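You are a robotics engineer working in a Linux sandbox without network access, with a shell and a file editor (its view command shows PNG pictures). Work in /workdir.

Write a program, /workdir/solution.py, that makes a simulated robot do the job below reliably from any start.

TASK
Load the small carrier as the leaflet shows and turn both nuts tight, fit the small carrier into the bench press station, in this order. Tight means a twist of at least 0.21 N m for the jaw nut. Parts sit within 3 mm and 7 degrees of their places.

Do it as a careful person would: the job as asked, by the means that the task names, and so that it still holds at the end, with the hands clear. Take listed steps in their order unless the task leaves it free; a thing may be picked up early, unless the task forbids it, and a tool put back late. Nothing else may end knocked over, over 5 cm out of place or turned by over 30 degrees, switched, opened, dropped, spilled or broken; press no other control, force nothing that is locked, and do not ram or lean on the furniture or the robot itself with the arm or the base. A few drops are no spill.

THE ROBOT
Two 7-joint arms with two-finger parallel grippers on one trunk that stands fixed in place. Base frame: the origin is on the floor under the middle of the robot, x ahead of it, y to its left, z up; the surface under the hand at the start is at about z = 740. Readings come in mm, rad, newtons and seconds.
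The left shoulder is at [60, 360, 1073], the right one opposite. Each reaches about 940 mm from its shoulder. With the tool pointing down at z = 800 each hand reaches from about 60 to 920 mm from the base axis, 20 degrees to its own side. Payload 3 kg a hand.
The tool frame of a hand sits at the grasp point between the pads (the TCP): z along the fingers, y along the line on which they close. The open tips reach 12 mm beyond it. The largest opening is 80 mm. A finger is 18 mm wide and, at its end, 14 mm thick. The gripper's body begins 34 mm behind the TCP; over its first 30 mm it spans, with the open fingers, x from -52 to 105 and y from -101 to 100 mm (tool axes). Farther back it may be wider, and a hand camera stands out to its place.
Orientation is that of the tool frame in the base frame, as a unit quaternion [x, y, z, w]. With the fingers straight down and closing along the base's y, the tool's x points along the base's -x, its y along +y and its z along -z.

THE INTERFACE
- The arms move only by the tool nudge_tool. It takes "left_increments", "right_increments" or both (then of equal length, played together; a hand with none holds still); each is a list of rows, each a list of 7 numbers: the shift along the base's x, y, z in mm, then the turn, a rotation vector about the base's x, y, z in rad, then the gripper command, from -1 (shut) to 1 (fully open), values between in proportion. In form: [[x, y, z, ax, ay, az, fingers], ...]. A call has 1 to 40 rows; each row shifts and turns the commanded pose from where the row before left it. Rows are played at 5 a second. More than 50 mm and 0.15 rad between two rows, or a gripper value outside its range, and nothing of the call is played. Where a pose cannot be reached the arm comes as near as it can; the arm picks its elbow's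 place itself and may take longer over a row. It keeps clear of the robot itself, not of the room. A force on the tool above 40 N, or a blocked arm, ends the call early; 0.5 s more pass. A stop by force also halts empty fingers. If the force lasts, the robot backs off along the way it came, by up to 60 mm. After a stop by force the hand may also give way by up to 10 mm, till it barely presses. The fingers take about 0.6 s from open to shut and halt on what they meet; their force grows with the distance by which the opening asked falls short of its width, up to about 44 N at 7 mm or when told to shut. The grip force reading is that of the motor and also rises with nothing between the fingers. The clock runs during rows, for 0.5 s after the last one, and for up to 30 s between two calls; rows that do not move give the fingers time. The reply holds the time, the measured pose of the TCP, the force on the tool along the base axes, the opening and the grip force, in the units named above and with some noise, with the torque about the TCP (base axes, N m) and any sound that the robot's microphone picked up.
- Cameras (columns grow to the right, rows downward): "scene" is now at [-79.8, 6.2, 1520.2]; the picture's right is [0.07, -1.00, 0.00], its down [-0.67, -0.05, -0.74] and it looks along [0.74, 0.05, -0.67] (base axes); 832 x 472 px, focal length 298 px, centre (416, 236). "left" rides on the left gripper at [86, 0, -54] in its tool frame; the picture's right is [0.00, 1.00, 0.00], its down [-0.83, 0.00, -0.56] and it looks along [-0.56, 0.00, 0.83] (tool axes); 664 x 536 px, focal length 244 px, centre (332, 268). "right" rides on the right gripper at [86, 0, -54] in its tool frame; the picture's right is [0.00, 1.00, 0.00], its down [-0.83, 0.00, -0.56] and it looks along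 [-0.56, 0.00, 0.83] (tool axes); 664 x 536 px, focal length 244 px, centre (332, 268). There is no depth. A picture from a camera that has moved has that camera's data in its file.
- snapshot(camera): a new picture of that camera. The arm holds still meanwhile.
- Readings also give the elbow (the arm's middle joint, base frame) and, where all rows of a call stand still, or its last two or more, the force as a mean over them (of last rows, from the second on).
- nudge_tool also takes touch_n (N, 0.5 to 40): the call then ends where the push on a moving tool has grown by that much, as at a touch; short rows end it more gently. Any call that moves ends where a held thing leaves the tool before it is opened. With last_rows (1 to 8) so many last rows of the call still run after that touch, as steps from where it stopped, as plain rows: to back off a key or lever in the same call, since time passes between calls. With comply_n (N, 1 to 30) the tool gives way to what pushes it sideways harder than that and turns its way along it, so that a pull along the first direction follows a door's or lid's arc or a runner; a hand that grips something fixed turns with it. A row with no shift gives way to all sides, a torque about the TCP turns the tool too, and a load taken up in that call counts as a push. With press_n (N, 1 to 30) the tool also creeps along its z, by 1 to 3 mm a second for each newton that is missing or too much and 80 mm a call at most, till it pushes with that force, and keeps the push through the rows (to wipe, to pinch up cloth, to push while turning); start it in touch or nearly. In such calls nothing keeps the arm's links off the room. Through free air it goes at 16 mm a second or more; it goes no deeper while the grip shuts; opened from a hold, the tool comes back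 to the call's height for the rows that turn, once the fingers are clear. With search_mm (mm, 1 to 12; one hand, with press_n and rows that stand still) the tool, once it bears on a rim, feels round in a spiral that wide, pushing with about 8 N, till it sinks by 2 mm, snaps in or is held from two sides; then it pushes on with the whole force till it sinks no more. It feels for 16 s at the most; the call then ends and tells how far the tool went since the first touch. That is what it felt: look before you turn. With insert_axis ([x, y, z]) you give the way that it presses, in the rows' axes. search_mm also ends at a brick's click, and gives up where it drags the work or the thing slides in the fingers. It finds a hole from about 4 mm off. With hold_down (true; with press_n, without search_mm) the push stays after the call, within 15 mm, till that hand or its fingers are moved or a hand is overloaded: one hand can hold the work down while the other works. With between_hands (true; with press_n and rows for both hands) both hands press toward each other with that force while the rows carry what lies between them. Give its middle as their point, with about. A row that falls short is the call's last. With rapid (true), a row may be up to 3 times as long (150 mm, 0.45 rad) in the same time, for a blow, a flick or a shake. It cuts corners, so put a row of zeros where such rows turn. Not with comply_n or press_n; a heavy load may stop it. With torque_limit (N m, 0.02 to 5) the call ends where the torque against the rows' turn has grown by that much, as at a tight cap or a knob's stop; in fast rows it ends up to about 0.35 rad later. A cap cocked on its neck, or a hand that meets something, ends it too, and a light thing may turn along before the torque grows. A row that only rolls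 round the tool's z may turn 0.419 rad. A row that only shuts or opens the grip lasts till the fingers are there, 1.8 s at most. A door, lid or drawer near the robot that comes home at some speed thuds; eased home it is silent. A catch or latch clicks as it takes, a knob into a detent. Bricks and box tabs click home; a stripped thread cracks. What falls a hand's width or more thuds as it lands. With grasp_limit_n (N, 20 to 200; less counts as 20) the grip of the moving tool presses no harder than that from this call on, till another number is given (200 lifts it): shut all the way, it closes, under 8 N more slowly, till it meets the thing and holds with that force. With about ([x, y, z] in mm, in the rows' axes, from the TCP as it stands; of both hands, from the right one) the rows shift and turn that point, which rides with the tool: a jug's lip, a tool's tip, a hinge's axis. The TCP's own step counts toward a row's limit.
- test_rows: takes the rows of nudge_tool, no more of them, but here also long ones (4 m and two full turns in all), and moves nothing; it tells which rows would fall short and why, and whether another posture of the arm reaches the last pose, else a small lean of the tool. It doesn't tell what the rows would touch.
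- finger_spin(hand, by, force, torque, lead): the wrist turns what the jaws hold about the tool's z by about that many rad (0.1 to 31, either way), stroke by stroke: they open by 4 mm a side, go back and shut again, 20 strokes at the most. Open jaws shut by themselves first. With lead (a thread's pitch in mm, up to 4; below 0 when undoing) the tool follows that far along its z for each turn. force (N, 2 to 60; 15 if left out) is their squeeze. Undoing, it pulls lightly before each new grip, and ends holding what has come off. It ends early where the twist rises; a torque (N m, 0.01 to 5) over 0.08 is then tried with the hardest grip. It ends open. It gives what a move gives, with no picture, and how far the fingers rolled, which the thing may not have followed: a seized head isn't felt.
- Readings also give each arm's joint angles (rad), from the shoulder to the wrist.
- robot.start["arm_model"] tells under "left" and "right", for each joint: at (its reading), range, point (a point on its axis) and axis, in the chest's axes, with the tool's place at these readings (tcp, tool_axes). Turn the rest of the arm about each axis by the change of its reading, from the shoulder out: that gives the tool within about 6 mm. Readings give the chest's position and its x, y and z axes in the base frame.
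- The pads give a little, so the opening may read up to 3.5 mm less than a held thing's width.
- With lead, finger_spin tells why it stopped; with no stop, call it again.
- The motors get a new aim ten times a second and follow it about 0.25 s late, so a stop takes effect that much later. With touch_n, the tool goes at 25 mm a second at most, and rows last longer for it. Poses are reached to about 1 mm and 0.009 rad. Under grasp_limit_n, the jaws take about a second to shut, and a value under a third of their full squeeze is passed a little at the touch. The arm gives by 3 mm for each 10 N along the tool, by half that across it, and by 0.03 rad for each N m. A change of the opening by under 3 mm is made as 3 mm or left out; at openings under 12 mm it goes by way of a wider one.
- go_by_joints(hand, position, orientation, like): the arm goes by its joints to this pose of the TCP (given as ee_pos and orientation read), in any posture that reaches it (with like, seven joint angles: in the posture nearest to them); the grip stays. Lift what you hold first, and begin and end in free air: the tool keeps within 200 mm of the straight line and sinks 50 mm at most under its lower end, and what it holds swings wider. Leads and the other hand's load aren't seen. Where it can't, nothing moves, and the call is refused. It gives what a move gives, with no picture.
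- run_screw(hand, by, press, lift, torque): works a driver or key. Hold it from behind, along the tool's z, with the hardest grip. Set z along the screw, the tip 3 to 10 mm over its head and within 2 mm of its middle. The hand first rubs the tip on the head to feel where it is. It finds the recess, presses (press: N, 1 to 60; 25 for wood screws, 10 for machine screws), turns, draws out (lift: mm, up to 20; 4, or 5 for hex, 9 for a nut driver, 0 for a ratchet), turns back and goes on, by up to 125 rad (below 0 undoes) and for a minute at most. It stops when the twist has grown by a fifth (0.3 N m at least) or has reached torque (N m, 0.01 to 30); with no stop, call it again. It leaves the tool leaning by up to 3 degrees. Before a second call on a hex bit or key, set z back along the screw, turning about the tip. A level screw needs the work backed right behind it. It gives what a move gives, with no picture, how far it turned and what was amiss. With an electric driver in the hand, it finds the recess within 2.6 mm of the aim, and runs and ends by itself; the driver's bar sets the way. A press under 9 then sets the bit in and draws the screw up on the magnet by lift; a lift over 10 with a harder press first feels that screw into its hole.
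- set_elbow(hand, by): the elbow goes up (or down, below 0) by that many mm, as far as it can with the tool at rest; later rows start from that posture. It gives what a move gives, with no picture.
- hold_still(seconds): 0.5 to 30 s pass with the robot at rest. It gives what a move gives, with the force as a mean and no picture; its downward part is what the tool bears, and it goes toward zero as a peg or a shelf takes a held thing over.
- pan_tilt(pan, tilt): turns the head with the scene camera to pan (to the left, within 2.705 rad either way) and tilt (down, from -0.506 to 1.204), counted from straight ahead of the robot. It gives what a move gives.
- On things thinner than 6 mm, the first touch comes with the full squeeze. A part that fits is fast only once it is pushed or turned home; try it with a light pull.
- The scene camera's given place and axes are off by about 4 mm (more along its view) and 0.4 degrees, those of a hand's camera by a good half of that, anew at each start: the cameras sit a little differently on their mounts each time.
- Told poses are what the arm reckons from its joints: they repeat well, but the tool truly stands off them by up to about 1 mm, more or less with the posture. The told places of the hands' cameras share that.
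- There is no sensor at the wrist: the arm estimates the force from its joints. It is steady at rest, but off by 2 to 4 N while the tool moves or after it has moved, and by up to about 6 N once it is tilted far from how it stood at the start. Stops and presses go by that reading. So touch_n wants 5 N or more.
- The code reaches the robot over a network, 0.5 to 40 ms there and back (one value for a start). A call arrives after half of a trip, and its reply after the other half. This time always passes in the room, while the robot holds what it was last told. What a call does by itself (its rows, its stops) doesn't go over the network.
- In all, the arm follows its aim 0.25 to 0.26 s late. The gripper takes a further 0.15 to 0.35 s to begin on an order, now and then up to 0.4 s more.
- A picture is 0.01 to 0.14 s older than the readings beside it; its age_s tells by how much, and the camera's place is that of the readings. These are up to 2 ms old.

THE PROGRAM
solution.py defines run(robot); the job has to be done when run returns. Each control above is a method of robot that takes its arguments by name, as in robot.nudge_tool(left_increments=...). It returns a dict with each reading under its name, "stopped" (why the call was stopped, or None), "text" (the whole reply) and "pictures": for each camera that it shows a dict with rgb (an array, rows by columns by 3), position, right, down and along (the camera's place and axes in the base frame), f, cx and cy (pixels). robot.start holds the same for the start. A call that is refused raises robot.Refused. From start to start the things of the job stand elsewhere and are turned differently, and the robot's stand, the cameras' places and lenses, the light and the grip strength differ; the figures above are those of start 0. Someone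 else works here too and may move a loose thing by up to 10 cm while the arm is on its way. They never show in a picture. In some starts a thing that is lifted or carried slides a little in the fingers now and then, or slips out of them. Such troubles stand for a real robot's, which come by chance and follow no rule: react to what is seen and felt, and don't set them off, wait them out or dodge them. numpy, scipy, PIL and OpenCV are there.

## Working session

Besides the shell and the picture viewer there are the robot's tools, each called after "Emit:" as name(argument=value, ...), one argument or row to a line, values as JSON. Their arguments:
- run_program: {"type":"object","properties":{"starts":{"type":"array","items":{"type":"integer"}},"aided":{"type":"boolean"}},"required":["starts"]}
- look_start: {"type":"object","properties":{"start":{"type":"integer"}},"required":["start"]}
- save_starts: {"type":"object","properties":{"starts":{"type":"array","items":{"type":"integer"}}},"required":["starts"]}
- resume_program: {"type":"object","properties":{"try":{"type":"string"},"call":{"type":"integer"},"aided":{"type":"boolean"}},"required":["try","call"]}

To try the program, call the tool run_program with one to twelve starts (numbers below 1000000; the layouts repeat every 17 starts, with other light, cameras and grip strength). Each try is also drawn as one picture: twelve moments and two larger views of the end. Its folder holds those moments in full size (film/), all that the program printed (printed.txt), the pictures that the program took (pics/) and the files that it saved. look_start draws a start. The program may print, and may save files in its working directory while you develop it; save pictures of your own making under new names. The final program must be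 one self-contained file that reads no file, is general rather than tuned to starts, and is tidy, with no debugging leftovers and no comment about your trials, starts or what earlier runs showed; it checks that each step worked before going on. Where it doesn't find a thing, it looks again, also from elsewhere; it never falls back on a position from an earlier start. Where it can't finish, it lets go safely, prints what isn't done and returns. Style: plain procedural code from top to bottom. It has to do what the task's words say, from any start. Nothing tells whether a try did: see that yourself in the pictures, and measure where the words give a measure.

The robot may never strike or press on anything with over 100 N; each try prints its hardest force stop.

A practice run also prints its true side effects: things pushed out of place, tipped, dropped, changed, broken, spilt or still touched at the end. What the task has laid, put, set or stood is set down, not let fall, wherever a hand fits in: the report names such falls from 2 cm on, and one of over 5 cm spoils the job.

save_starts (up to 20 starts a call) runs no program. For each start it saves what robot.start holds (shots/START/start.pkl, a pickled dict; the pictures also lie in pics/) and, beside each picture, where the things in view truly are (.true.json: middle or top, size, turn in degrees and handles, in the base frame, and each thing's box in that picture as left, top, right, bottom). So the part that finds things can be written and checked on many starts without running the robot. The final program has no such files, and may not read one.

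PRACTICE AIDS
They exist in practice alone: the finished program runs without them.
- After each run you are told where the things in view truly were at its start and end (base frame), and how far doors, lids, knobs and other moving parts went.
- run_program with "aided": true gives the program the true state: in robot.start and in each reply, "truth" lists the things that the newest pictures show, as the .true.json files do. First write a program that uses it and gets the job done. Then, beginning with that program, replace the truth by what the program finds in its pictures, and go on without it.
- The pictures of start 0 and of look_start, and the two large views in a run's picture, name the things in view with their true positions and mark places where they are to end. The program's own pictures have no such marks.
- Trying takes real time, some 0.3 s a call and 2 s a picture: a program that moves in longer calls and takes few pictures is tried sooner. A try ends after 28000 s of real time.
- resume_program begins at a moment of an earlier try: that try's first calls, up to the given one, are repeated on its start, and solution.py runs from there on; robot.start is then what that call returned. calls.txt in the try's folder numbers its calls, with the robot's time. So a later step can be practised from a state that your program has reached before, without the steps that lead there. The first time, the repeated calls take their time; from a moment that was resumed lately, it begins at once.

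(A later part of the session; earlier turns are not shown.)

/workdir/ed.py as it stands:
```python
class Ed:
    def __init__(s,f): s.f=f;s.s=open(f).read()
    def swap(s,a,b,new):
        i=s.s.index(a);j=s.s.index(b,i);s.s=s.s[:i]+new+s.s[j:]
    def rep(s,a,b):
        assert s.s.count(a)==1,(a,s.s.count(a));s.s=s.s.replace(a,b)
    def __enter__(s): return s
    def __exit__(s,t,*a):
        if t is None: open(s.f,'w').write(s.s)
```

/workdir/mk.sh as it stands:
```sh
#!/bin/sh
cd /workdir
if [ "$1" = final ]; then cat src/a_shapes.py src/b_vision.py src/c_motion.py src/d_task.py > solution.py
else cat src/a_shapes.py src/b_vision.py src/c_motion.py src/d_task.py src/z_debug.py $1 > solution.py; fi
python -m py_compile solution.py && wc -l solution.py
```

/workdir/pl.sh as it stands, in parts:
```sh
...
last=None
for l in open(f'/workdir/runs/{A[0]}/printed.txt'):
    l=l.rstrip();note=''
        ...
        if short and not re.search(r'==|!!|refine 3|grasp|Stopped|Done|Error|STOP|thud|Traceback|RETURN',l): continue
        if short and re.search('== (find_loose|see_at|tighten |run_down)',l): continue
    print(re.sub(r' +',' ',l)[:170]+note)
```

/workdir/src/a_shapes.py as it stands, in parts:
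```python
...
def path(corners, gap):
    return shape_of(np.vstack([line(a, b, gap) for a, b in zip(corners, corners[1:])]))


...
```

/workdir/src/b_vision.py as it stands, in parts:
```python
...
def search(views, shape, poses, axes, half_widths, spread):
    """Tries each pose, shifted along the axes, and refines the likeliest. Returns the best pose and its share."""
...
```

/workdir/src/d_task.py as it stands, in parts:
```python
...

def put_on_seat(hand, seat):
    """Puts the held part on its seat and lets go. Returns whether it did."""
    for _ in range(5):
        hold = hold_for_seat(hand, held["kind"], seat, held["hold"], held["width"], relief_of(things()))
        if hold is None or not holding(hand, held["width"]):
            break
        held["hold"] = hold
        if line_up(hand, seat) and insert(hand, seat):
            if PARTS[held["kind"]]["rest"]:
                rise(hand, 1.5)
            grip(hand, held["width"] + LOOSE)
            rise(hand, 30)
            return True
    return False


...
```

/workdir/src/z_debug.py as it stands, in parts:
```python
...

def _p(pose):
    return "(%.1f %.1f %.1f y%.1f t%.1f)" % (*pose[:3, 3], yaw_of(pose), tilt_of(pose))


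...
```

Emit:
run_program(
  starts=[44,41],
  aided=true,
)

```text
start 44: the program ran to its end; ended at 1072 s after 668 calls; force stops 0; side effects: none; picture: runs/033_start44/film.png
truly, at the start (base frame, mm): small carrier middle [741.0, 86.0, 789.0], turned -81.0 degrees; carrier dowel middle [620.0, 402.0, 757.0], turned -74.0 degrees; side plate middle [685.0, 395.0, 767.0], turned -74.0 degrees; carrier dowel middle [632.0, 359.0, 757.0], turned -74.0 degrees; side plate middle [712.0, 298.0, 767.0], turned -74.0 degrees; nylon pad middle [816.0, 316.0, 758.0], turned -74.0 degrees; finned head middle [782.0, 435.0, 781.0], turned -74.0 degrees; clamp jaw middle [832.0, -147.0, 763.0], turned -87.0 degrees; short guide middle [702.0, -88.0, 764.0], turned -87.0 degrees; guide drift middle [707.0, -176.0, 761.0], turned -87.0 degrees; short guide middle [704.0, -132.0, 764.0], turned -87.0 degrees; guide drift middle [709.0, -220.0, 761.0], turned -87.0 degrees; jaw nut middle [763.0, -111.0, 765.0], turned -87.0 degrees; jaw nut middle [767.0, -191.0, 765.0], turned -87.0 degrees; bench press station top [910.0, 90.0, 770.0], turned -90.0 degrees; head board middle [741.0, 359.0, 747.0], turned -74.0 degrees
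truly, at the end (base frame, mm): small carrier middle [910.0, 91.0, 819.0], turned -90.0 degrees; side plate middle [915.0, 91.0, 796.0], turned -90.0 degrees; finned head middle [958.0, 92.0, 817.0], turned -90.0 degrees; clamp jaw middle [959.0, 90.0, 849.0], turned -90.0 degrees; short guide middle [958.0, 110.0, 850.0], turned -89.0 degrees; guide drift middle [957.0, 110.0, 873.0], turned -90.0 degrees; short guide middle [958.0, 74.0, 850.0], turned -86.0 degrees; guide drift middle [958.0, 74.0, 873.0], turned -80.0 degrees; jaw nut middle [959.0, 25.0, 861.0], turned -130.0 degrees; jaw nut middle [959.0, 157.0, 861.0], turned -168.0 degrees; bench press station top [910.0, 90.0, 770.0], turned -90.0 degrees; head board middle [741.0, 359.0, 747.0], turned -74.0 degrees; jaw board middle [770.0, -151.0, 752.0], turned -87.0 degrees
0.8 c623 == fit_into_press
 970.8 c623 == slide_carrier
 980.4 c627   #627 follow_carrier stack (640.6 89.0 739.3 y1.3 t0.1) share 0.70 | true-est [-0.2  0.1] z [740.0, 838.0] yaw 1.0 tilt 0
 984.6 c629    l take_hold {'touch_n': 8} [533.8  86.2 764.4] F [-0.7, 0.6, -1.5] Tz 0.16 w 56.1 0.0  
 985.9 c630    l take_hold {} [533.8  86.3 764.5] F [0.1, 0.4, -1.4] Tz 0.09 w 27.9 30.5  
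 991.0 c632    l slide_carrier {} [692.3  91.6 764.3] F [-1.6, 1.4, -2.5] Tz -0.06 w 56.1 0.1  
 994.2 c636   #636 follow_carrier stack (798.0 91.2 739.1 y-0.0 t0.0) share 0.68 | true-est [-0.5 -0.2] z [740.0, 838.0] yaw 0.0 tilt 0
 996.6 c637 == see_at_press
 999.1 c640   #640 see_at_press stack (797.5 90.8 739.0 y-0.5 t0.3) share 0.80 | true-est [ 0.1 -0.5] z [740.0, 838.0] yaw 0.0 tilt 0
 999.1 c640   #640 see_at_press press (962.1 90.8 738.0 y-0.0 t0.0) share 0.93 
 999.1 c640 == nose_onto_bed
1012.1 c642    l nose_onto_bed {'touch_n': 6} [797.7  90.9 825.6] F [-1.4, 2.4, -0.8] Tz 0.09 w 54.0 0.1 STOP  the force on the tool changed by as much as  
1014.7 c644    l nose_onto_bed {} [797.6  91.1 826.5] F [-2.9, 3.3, -0.1] Tz -0.05 w 35.9 30.1  
1023.7 c647    l nose_onto_bed {'touch_n': 12} [845.4  91.1 853.6] F [-5.2, 3.2, -11.8] Tz -0.05 w 35.7 29.7  
1025.8 c648    l nose_onto_bed {} [844.4  91.1 853.8] F [-0.2, 1.1, -0.8] Tz 0.0 w 53.8 0.1  
1028.1 c649 == see_at_press
1032.2 c652   #652 see_at_press stack (860.3 90.4 764.5 y-0.4 t10.2) share 0.69 | true-est [ 1.1 -1. ] z [738.0, 871.0] yaw 0.0 tilt 10
1032.2 c652   #652 see_at_press press (959.9 90.8 738.7 y-0.0 t0.0) share 0.71 
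1032.2 c652 == push_home
1042.8 c655    l push_home {'touch_n': 8} [750.7  90.4 769.8] F [-0.2, 0.8, -2.1] Tz -0.11 w 51.9 0.1  
1044.6 c656    l push_home {} [750.4  90.6 769. ] F [-3.8, 2.2, -1.7] Tz 0.15 w 27.9 29.7  
1052.5 c658    l push_home {'touch_n': 17} [854.2  90.4 798.1] F [-2.5, 0.7, -9.4] Tz -0.2 w 27.9 30.1 STOP  the force on the tool changed by as much as  
1056.0 c662    l push_home {} [851.3  90.8 794.4] F [-0.5, 0.9, -1.5] Tz 0.04 w 52.1 0.1  
1057.7 c663 == see_at_press
1060.5 c666   #666 see_at_press stack (959.1 91.4 768.4 y-0.2 t0.1) share 0.73 | true-est [ 0.4 -0.5] z [770.0, 868.0] yaw 0.0 tilt 0
1060.5 c666   #666 see_at_press press (960.3 90.5 738.1 y0.0 t0.0) share 0.96 
1071.7 c668   by joints left [-0.4 -0.3  0.4  2.6  0.2  0.9 -0.2] [-0.  -0.3  0.   2.6  0.   0.8 -0. ] 
Done: the carrier is loaded, its nuts are tight and it stands in the press.
1071.7 c668 RETURNED

start 41: the program ran to its end; ended at 1059 s after 606 calls; force stops 0; side effects: none; picture: runs/033_start41/film.png
truly, at the start (base frame, mm): small carrier middle [720.0, 102.0, 789.0], turned -118.0 degrees; carrier dowel middle [597.0, 465.0, 757.0], turned -95.0 degrees; side plate middle [654.0, 435.0, 767.0], turned -95.0 degrees; carrier dowel middle [593.0, 420.0, 757.0], turned -95.0 degrees; side plate middle [646.0, 335.0, 767.0], turned -95.0 degrees; nylon pad middle [750.0, 314.0, 758.0], turned -95.0 degrees; finned head middle [760.0, 438.0, 781.0], turned -95.0 degrees; clamp jaw middle [797.0, -176.0, 763.0], turned -102.0 degrees; short guide middle [687.0, -84.0, 764.0], turned -102.0 degrees; guide drift middle [668.0, -170.0, 761.0], turned -102.0 degrees; short guide middle [678.0, -127.0, 764.0], turned -102.0 degrees;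 guide drift middle [659.0, -213.0, 761.0], turned -102.0 degrees; jaw nut middle [740.0, -122.0, 765.0], turned -102.0 degrees; jaw nut middle [723.0, -200.0, 765.0], turned -102.0 degrees; bench press station top [910.0, 90.0, 770.0], turned -90.0 degrees; jaw board middle [736.0, -162.0, 752.0], turned -102.0 degrees
truly, at the end (base frame, mm): small carrier middle [910.0, 88.0, 819.0], turned -90.0 degrees; side plate middle [916.0, 88.0, 796.0], turned -90.0 degrees; finned head middle [962.0, 88.0, 817.0], turned -90.0 degrees; clamp jaw middle [961.0, 88.0, 849.0], turned -90.0 degrees; short guide middle [962.0, 106.0, 850.0], turned -90.0 degrees; guide drift middle [961.0, 106.0, 873.0], turned -90.0 degrees; short guide middle [962.0, 70.0, 850.0], turned -87.0 degrees; guide drift middle [961.0, 70.0, 873.0], turned -90.0 degrees; jaw nut middle [960.0, 22.0, 861.0], turned 179.0 degrees; jaw nut middle [960.0, 154.0, 861.0], turned -129.0 degrees; bench press station top [910.0, 90.0, 770.0], turned -90.0 degrees; head board middle [695.0, 381.0, 747.0], turned -95.0 degrees; jaw board middle [737.0, -162.0, 752.0], turned -102.0 degrees
5  2.6 -0.2  0.9  0.1] [ 0.  -0.3  0.   2.6  0.   0.8  0. ] 
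 967.5 c565   #565 follow_carrier stack (634.2 92.6 738.9 y-0.5 t0.2) share 0.83 | true-est [-0.9  0. ] z [740.0, 838.0] yaw 0.0 tilt 0
 972.0 c567    l take_hold {'touch_n': 8} [526.7  94.1 764.4] F [2.0, -2.8, 0.7] Tz 0.01 w 55.9 0.1  
 973.5 c568    l take_hold {} [526.9  94.1 764.5] F [1.6, -3.3, 2.0] Tz 0.12 w 28.1 24.2  
 978.7 c570    l slide_carrier {} [690.4  88.6 764.7] F [2.5, -1.9, 1.4] Tz 0.11 w 55.9 0.0  
 982.0 c574   #574 follow_carrier stack (796.8 88.4 739.3 y-0.0 t0.2) share 0.86 | true-est [-0.4 -0.5] z [740.0, 838.0] yaw 0.0 tilt 0
 984.4 c575 == see_at_press
 986.9 c578   #578 see_at_press stack (795.2 87.8 739.2 y-0.3 t1.0) share 0.88 | true-est [ 0.5 -0.3] z [740.0, 838.0] yaw 0.0 tilt 0
 986.9 c578   #578 see_at_press press (959.6 89.1 738.5 y-0.1 t0.0) share 1.00 
 986.9 c578 == nose_onto_bed
 999.2 c580    l nose_onto_bed {'touch_n': 6} [797.   87.7 825.9] F [1.4, -1.9, 1.2] Tz -0.07 w 54.0 0.0 STOP  the force on the tool changed by as much as  
1001.8 c582    l nose_onto_bed {} [796.5  87.8 827.3] F [2.7, -3.2, 0.1] Tz 0.23 w 36.0 24.1  
1010.8 c585    l nose_onto_bed {'touch_n': 12} [842.   88.3 852.2] F [0.0, -1.7, -12.5] Tz 0.05 w 36.0 23.9  
1013.5 c586    l nose_onto_bed {} [841.3  89.4 851.2] F [1.1, -3.3, 0.7] Tz -0.06 w 54.0 0.1  
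1015.0 c587 == see_at_press
1019.2 c590   #590 see_at_press stack (854.8 88.5 763.2 y-0.8 t9.4) share 0.88 | true-est [ 0.  -0.5] z [738.0, 870.0] yaw 0.0 tilt 10
1019.2 c590   #590 see_at_press press (958.9 89.2 739.2 y-0.0 t0.0) share 0.92 
1019.2 c590 == push_home
1030.4 c593    l push_home {'touch_n': 8} [744.6  89.8 769.8] F [0.4, -1.8, -0.5] Tz 0.07 w 51.8 0.0  
1031.9 c594    l push_home {} [744.9  90.2 769.6] F [0.7, 0.0, -0.2] Tz 0.09 w 28.1 23.9  
1040.0 c596    l push_home {'touch_n': 17} [854.9  89.4 798.4] F [-1.2, -2.9, -8.2] Tz 0.03 w 28.1 24.2 STOP  the force on the tool changed by as much as  
1044.1 c600    l push_home {} [852.4  89.3 795.3] F [0.5, -1.5, 0.1] Tz -0.16 w 52.1 0.0  
1046.0 c601 == see_at_press
1048.7 c604   #604 see_at_press stack (959.8 87.5 768.5 y-0.3 t0.5) share 0.89 | true-est [-0.6  0.1] z [770.0, 868.0] yaw 0.0 tilt 0
1048.7 c604   #604 see_at_press press (959.7 89.2 738.6 y-0.1 t0.0) share 1.00 
1059.4 c606   by joints left [-0.4 -0.3  0.4  2.6  0.2  0.9 -0.1] [-0.  -0.3  0.   2.6 -0.   0.8  0. ] 
Done: the carrier is loaded, its nuts are tight and it stands in the press.
1059.4 c606 RETURNED
```

```bash
cd /workdir; for s in 44 41; do echo "--- $s"; grep "OFFSET\|press_n\|put_on_bench\|seen_seated" runs/033_start$s/printed.txt | sed 's/STOP  the force on the tool changed by as much as/TOUCH/; s/, .insert_axis.: \[0, 0, -1\]//; s/the right tool went since the first touch//;s/the left tool went since the first touch//; s/put_on_seat//; s/Tz [-0-9.]* //; s/ | true-est/|/; s/  */ /g; s/.press_n.: 9//; s/ share / /' | grep -v "seen_seated" | cut -c1-150; done
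```

```text
--- 44
 45.8 c33 !! OFFSET dowel [ 0.8 -2.3]
 60.8 c43 l {} [641.1 121.9 773.9] F [-3.3, 5.5, 8.2] w 10.9 29.7 
 78.1 c55 !! OFFSET dowel [ 0.8 -2.2]
 93.7 c65 l {} [641.1 53.8 773.9] F [-2.2, 0.7, 7.8] w 10.9 29.6 
 100.5 c67 l {, 'search_mm': 4} [639.9 57.6 764.6] F [0.2, 1.2, -0.9] w 11.1 29.8 STOP it sank and bears again, or is held from two [': [-0.8, 3.8, -9
 117.2 c78 !! OFFSET pad [-2.4 -0.2]
 143.0 c99 !! OFFSET side plate [-0.5 2.3]
 155.8 c109 l {} [683. 92.2 805.4] F [0.2, 1.0, 7.5] w 4.4 30.0 
 167.3 c111 l {, 'search_mm': 4} [686.9 88.1 797.8] F [-0.5, 2.8, 1.4] w 4.6 30.1 STOP it sank and bears again, or is held from two [': [3.2, -1.6, -5
 185.6 c113 l {, 'search_mm': 4} [683.7 85.6 789.9] F [1.0, 1.8, 6.7] w 4.6 29.5 [': [-3.0, -2.5, -7.7]']
 200.5 c124 !! OFFSET side plate [2.3 0.8]
 216.0 c134 l {} [600. 86.9 799.8] F [-2.5, 2.5, 8.1] w 4.6 29.9 
 221.7 c136 l {, 'search_mm': 4} [596.5 86.4 783.6] F [-1.3, 0.8, 0.1] w 4.6 30.3 STOP it sank and bears again, or is held from two [': [-3.2, -0.6, -
 236.9 c147 !! OFFSET head [-1.8 1.6]
 289.4 c178 !! OFFSET jaw [-2. 1.3]
 304.4 c188 r {} [638.1 86.7 827.3] F [-0.1, -3.9, 6.5] w 35.9 29.6 
 318.7 c199 !! OFFSET nut [2.3 0.7]
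 333.6 c209 r {} [637.9 153.5 844.2] F [-4.2, -2.8, 2.7] w 29.4 29.7 
 348.3 c220 !! OFFSET nut [2.3 0.7]
 361.8 c230 r {} [641.2 21.2 844.4] F [-1.2, -4.4, 8.4] w 29.4 30.4 
 825.6 c534 !! OFFSET guide [ 2.4 -0. ]
 839.5 c544 r {} [642.5 108.3 861.7] F [-0.4, -3.1, 9.9] w 11.3 30.1 
 845.5 c546 r {, 'search_mm': 4} [641.2 105.7 848. ] F [-0.6, -1.5, 0.6] w 11.3 30.0 STOP it sank and bears again, or is held from two [': [-1.2, -2.1
 854.5 c548 r {, 'search_mm': 4} [639.1 106.4 836.2] F [0.6, -1.2, -0.3] w 11.3 29.8 STOP it sank and bears again, or is held from two [': [-1.9, 0.5,
 868.2 c559 !! OFFSET guide [-1.4 -2. ]
 883.1 c569 r {} [640.5 71.9 851.1] F [0.2, -1.5, 8.1] w 11.3 30.1 
 893.9 c571 r {, 'search_mm': 4} [640.4 73.4 836. ] F [0.9, -1.8, 1.4] w 11.3 29.8 STOP it sank and bears again, or is held from two [': [-0.4, 1.9, -
 908.0 c582 !! OFFSET drift [0.2 2.4]
 935.6 c602 !! OFFSET drift [-2.2 1. ]
 942.7 c607 !! OFFSET drift [ 2.4 -0.4]
 958.2 c617 r {} [644. 67.3 878.1] F [-0.2, -1.9, 7.4] w 14.7 30.5 
 966.9 c619 r {, 'search_mm': 4} [641.5 64.5 864.2] F [-1.5, -2.2, -0.1] w 14.7 30.3 STOP it sank and bears again, or is held from two [': [-2.1, -2.8
--- 41
 45.6 c33 !! OFFSET dowel [ 0.8 -2.3]
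 60.9 c43 l {} [639.7 118.9 774.9] F [-3.4, -2.7, 8.7] w 11.0 23.8 
 67.1 c45 l {, 'search_mm': 4} [638. 122.5 765.5] F [-0.4, -0.9, 0.8] w 11.0 24.1 STOP it sank and bears again, or is held from two [': [-2.1, 3.3, -9
 82.7 c56 !! OFFSET dowel [ 0.8 -2.2]
 98.7 c66 l {} [639.1 53.7 774.6] F [-1.7, -0.9, 8.6] w 11.0 24.0 
 104.9 c68 l {, 'search_mm': 4} [638.3 57.1 765.6] F [0.4, -1.2, 0.4] w 11.0 23.6 STOP it sank and bears again, or is held from two [': [-0.8, 3.2, -8
 121.6 c79 !! OFFSET pad [-2.4 -0.2]
 125.3 c81 == put_on_bench left
 204.4 c109 !! OFFSET pad [-0.5 2.3]
 216.9 c119 l {} [638.7 96.3 776.1] F [0.0, -2.2, 5.7] w 51.4 23.5 
 232.4 c132 !! OFFSET side plate [2.3 0.8]
 233.9 c133 == put_on_bench left
 325.6 c159 !! OFFSET side plate [-1.8 1.6]
 339.7 c169 l {} [679.8 93.9 798.7] F [-1.4, -0.4, 8.1] w 4.8 24.3 
 345.0 c171 l {, 'search_mm': 4} [680.7 93. 782.6] F [-0.9, -2.9, -1.8] w 4.8 23.8 STOP it sank and bears again, or is held from two [': [0.5, -0.9, -
 359.1 c182 !! OFFSET side plate [-2. 1.3]
 373.5 c192 l {} [591.7 91.9 800.2] F [-1.1, 0.4, 7.7] w 4.8 24.0 
 378.5 c194 l {, 'search_mm': 4} [592.7 90.8 783.8] F [0.0, -0.9, 0.3] w 4.8 23.9 STOP it sank and bears again, or is held from two [': [1.2, -1.0, -1
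 393.4 c205 !! OFFSET head [2.3 0.7]
 425.4 c227 !! OFFSET jaw [2.3 0.7]
 439.6 c237 r {} [637.9 92.4 850.4] F [-1.7, -3.6, 7.9] w 36.0 24.0 
 444.6 c239 r {, 'search_mm': 4} [636.2 92.2 826.6] F [0.9, -1.0, 0.3] w 36.0 24.1 STOP it sank and bears again, or is held from two [': [-1.7, -0.3, 
 458.6 c250 !! OFFSET nut [ 2.4 -0. ]
 473.0 c260 r {} [637.9 157.7 850.8] F [-0.6, 0.7, 9.0] w 29.3 24.1 
 478.9 c262 r {, 'search_mm': 4} [633.8 157.9 843.8] F [1.7, 1.8, -0.2] w 29.3 23.6 STOP it sank and bears again, or is held from two [': [-4.2, 0.1, 
 492.8 c273 !! OFFSET nut [-1.4 -2. ]
 833.8 c479 !! OFFSET guide [0.2 2.4]
 847.7 c489 r {} [636.2 110.4 861.1] F [1.0, -0.1, 7.8] w 11.5 23.8 
 853.8 c491 r {, 'search_mm': 4} [636.7 108.1 837.3] F [0.5, -0.1, 1.5] w 11.5 23.5 STOP it sank and bears again, or is held from two [': [1.2, -1.3, 
 867.6 c502 !! OFFSET guide [-2.2 1. ]
 882.4 c512 r {} [633.5 72.8 851.9] F [1.3, -0.5, 7.3] w 11.5 24.3 
 892.8 c514 r {, 'search_mm': 4} [634. 76.6 846.1] F [0.5, -0.1, 2.0] w 11.5 23.6 STOP it sank and bears again, or is held from two [': [0.5, 3.6, -5.
 900.8 c516 r {, 'search_mm': 4} [634.6 77. 836.4] F [0.5, -0.2, 0.6] w 11.5 23.9 STOP it sank and bears again, or is held from two [': [0.6, 0.5, -9.
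 914.6 c527 !! OFFSET drift [ 2.4 -0.4]
 940.9 c547 !! OFFSET drift [ 1.9 -1.4]
```

```bash
cd /workdir && ./pl.sh 033_start44 92 178 | cut -c1-165
```

```text
 133.0 c92 #92 follow_carrier stack (639.9 90.3 740.1 y-0.3 t0.2) share 0.90 | true-est [ 0.6 -0.4] z [740.0, 838.0] yaw 0.0 tilt 0
 133.0 c92 #92 seen_seated pad (639.8 90.8 753.4 y-1.1 t0.3) share 0.89 | true-est [ 0.2 -0.8] z [752.0, 760.0] yaw -1.0 tilt 0
 133.0 c92 == load far side plate left
 137.8 c95 #95 over_part side plate (711.6 298.8 744.0 y15.8 t0.0) share 0.93 | true-est [ 0.4 -0.8] z [744.0, 790.0] yaw 16.0 tilt 0
 141.6 c98 l pick {'touch_n': 8} [711.8 298.4 785.4] F [0.3, 1.5, -1.0] Tz 0.12 w 15.1 0.0
 143.0 c99 l pick {} [711.9 298.4 785.5] F [0.6, 1.6, -0.9] Tz 0.11 w 4.6 29.6
 143.0 c99 !! OFFSET side plate [-0.5 2.3]
 148.6 c104 #104 see_hold side plate (682.6 92.3 770.0 y-0.6 t0.3) share 0.64 | true-est [ 0.4 -0.3] z [764.0, 810.0] yaw -1.0 tilt 0
 148.6 c104 #104 see_hold side plate (682.8 90.9 763.2 y-0.1 t0.3) share 0.99 | true-est [0.2 1.1] z [764.0, 810.0] yaw -1.0 tilt 0
 148.6 c104 #104 follow_carrier stack (639.9 90.3 740.0 y-0.4 t0.0) share 0.72 | true-est [ 0.6 -0.6] z [740.0, 838.0] yaw 0.0 tilt 0
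 151.5 c107 sunk err [ 0.6 0.1 -0.2 0.2 -0.2 0.3]
 152.9 c108 l insert {'touch_n': 7} [683.4 92.8 806.3] F [0.9, 2.1, -0.7] Tz 0.08 w 4.4 30.3 TOUCH
 155.8 c109 l put_on_seat {'press_n': 9, 'insert_axis': [0, 0, -1]} [683. 92.2 805.4] F [0.2, 1.0, 7.5] Tz 0.11 w 4.4 30.0
 157.0 c110 l insert {'touch_n': 7} [683.3 89.8 803.5] F [0.5, 0.8, 0.2] Tz 0.09 w 4.4 29.7 TOUCH
 167.3 c111 l put_on_seat {'press_n': 9, 'insert_axis': [0, 0, -1], 'search_mm': 4} [686.9 88.1 797.8] F [-0.5, 2.8, 1.4] Tz -0.06 w 4.6 30.1 STOP it sank and bears 
 168.4 c112 l insert {'touch_n': 7} [686.9 88.1 797.7] F [-0.3, 2.7, 0.4] Tz -0.09 w 4.6 29.9 TOUCH
 185.6 c113 l put_on_seat {'press_n': 9, 'insert_axis': [0, 0, -1], 'search_mm': 4} [683.7 85.6 789.9] F [1.0, 1.8, 6.7] Tz 0.07 w 4.6 29.5 ['the left tool went sinc
 190.1 c117 #117 follow_carrier stack (640.4 87.0 740.3 y1.0 t0.1) share 0.73 | true-est [ 0.1 -1. ] z [740.0, 838.0] yaw 1.0 tilt 0
 190.1 c117 #117 seen_seated side plate (683.7 87.8 743.8 y1.0 t0.3) share 0.91 | true-est [ 0.3 -0.8] z [743.0, 789.0] yaw 1.0 tilt 0
 190.1 c117 == load near side plate left
 195.4 c120 #120 over_part side plate (684.3 394.8 744.0 y16.0 t0.0) share 0.94 | true-est [0.7 0.2] z [744.0, 790.0] yaw 16.0 tilt 0
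 199.2 c123 l pick {'touch_n': 8} [685. 394.7 785.2] F [-0.6, 0.5, -2.0] Tz -0.08 w 15.5 0.1
 200.5 c124 l pick {} [683.9 394.5 784.9] F [-0.3, 0.6, -1.0] Tz 0.0 w 4.6 29.5
 200.5 c124 !! OFFSET side plate [2.3 0.8]
 209.0 c129 #129 see_hold side plate (599.8 87.4 770.2 y1.0 t0.1) share 0.90 | true-est [ 0.2 -0.4] z [770.0, 816.0] yaw 1.0 tilt 0
 209.0 c129 #129 see_hold side plate (600.0 86.2 769.7 y1.5 t0.5) share 0.94 | true-est [-0. 0.8] z [770.0, 816.0] yaw 1.0 tilt 0
 209.0 c129 #129 follow_carrier stack (640.7 86.9 740.1 y1.1 t0.0) share 0.72 | true-est [-0.2 -0.9] z [740.0, 838.0] yaw 1.0 tilt 0
 212.0 c132 sunk err [-0.1 0.5 -0.1 -0.5 0.4 -0.1]
 213.0 c133 l insert {'touch_n': 7} [599.5 87.4 799.9] F [-0.5, 0.7, -2.3] Tz 0.05 w 4.6 30.4 TOUCH
 216.0 c134 l put_on_seat {'press_n': 9, 'insert_axis': [0, 0, -1]} [600. 86.9 799.8] F [-2.5, 2.5, 8.1] Tz 0.04 w 4.6 29.9
 217.0 c135 l insert {'touch_n': 7} [600. 86.9 799.8] F [-0.4, 1.1, -1.1] Tz 0.02 w 4.6 30.3 TOUCH
 221.7 c136 l put_on_seat {'press_n': 9, 'insert_axis': [0, 0, -1], 'search_mm': 4} [596.5 86.4 783.6] F [-1.3, 0.8, 0.1] Tz 0.0 w 4.6 30.3 STOP it sank and bears ag
 225.4 c140 #140 follow_carrier stack (639.6 87.3 740.0 y0.8 t0.1) share 0.71 | true-est [-0.1 -0.6] z [740.0, 838.0] yaw 1.0 tilt 0
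 225.4 c140 #140 seen_seated side plate (595.3 86.8 743.5 y0.5 t1.3) share 0.93 | true-est [ 0.7 -0.8] z [743.0, 789.0] yaw 1.0 tilt 0
 225.4 c140 == load finned head left
 231.2 c143 #143 over_part head (781.9 435.6 754.3 y15.9 t0.0) share 0.83 | true-est [ 0.1 -0.6] z [754.0, 808.0] yaw 16.0 tilt 0
 235.1 c146 l pick {'touch_n': 8} [781.6 435.7 804.1] F [-0.5, 1.0, -0.8] Tz 0.0 w 56.1 0.1
 236.9 c147 l pick {} [781.8 435.5 804.1] F [-1.2, 0.2, -0.8] Tz -0.05 w 46.0 29.9
 236.9 c147 !! OFFSET head [-1.8 1.6]
 245.2 c152 #152 see_hold head (638.3 88.9 799.6 y1.1 t0.1) share 0.89 | true-est [-0.3 -0.9] z [800.0, 854.0] yaw 1.0 tilt 0
 245.2 c152 #152 see_hold head (638.4 88.9 799.6 y1.1 t0.1) share 0.89 | true-est [-0.4 -0.9] z [800.0, 854.0] yaw 1.0 tilt 0
 245.2 c152 #152 follow_carrier stack (640.0 87.7 739.9 y1.6 t0.0) share 0.74 | true-est [-0.5 -0.4] z [740.0, 838.0] yaw 1.0 tilt 0
 248.1 c155 sunk err [ 0.6 0.3 0.5 0.1 -0. 0. ]
 251.1 c156 l insert {'touch_n': 7} [638.3 89.1 810.1] F [0.6, -0.2, -0.1] Tz 0.1 w 46.0 29.9
 255.2 c160 #160 follow_carrier stack (639.7 87.4 739.9 y1.1 t0.1) share 0.72 | true-est [-0.1 -0.4] z [740.0, 838.0] yaw 1.0 tilt 0
 255.2 c160 #160 seen_seated head (638.6 89.0 759.9 y1.5 t0.1) share 0.88 | true-est [ 0.4 -0. ] z [760.0, 814.0] yaw 2.0 tilt 0
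 255.2 c160 == load clamp jaw right
 264.0 c164 #164 over_part jaw (832.7 -147.2 758.1 y-177.2 t0.1) share 0.97 | true-est [-0.7 0.2] z [758.0, 768.0] yaw 3.0 tilt 0
 264.0 c164 == draw_closer right
 271.2 c166 r draw_closer {'touch_n': 10} [ 863.7 -146.2 776. ] F [2.4, -0.4, 0.4] Tz 0.15 w 44.1 0.2
 273.7 c167 r draw_closer {'touch_n': 30} [ 828.5 -148. 781.4] F [7.3, -1.7, 10.0] Tz 0.28 w 44.1 0.1
 281.4 c171 #171 over_part jaw (809.3 -148.0 758.1 y-177.4 t0.1) share 0.99 | true-est [-0.3 0. ] z [758.0, 768.0] yaw 3.0 tilt 0
 283.7 c174 #174 over_part jaw (809.2 -148.0 758.1 y-177.4 t0.1) share 0.97 | true-est [-0.2 0. ] z [758.0, 768.0] yaw 3.0 tilt 0
 287.6 c177 r pick {'touch_n': 8} [ 809.5 -148. 770.9] F [-0.8, 0.5, -0.5] Tz 0.04 w 46.0 0.0
 289.4 c178 r pick {} [ 809.4 -148.6 771.2] F [0.6, -0.2, -0.6] Tz -0.08 w 35.9 30.2
 289.4 c178 !! OFFSET jaw [-2. 1.3]
Done: the carrier is loaded, its nuts are tight and it stands in the press.
```

```bash
cd /workdir && python - <<'E'
from ed import Ed
with Ed('src/z_debug.py') as e:
    e.rep('''def _p(pose):''','''_print, _LOG = print, open("log.txt", "w")


def print(*a):
    _print(*a, file=_LOG, flush=True)
    if str(a[0]).startswith(("Done", "Stopped")):
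        _print(*a)


def _p(pose):''')
with Ed('pl.sh') as e:
    e.rep("for l in open(f'/workdir/runs/{A[0]}/printed.txt'):","import os\nD=f'/workdir/runs/{A[0]}/'\nfor l in open(D+('log.txt' if os.path.exists(D+'log.txt') else 'printed.txt')):")
    e.rep("if short and re.search('== (find_loose|see_at|tighten |run_down)',l): continue","if short and re.search('== (find_loose|see_at|tighten |run_down|slide_c|load|tighten_nuts|fit_into)|torque_limit|RETURNED',l): continue")
E
./mk.sh
```

```text
1679 solution.py
```

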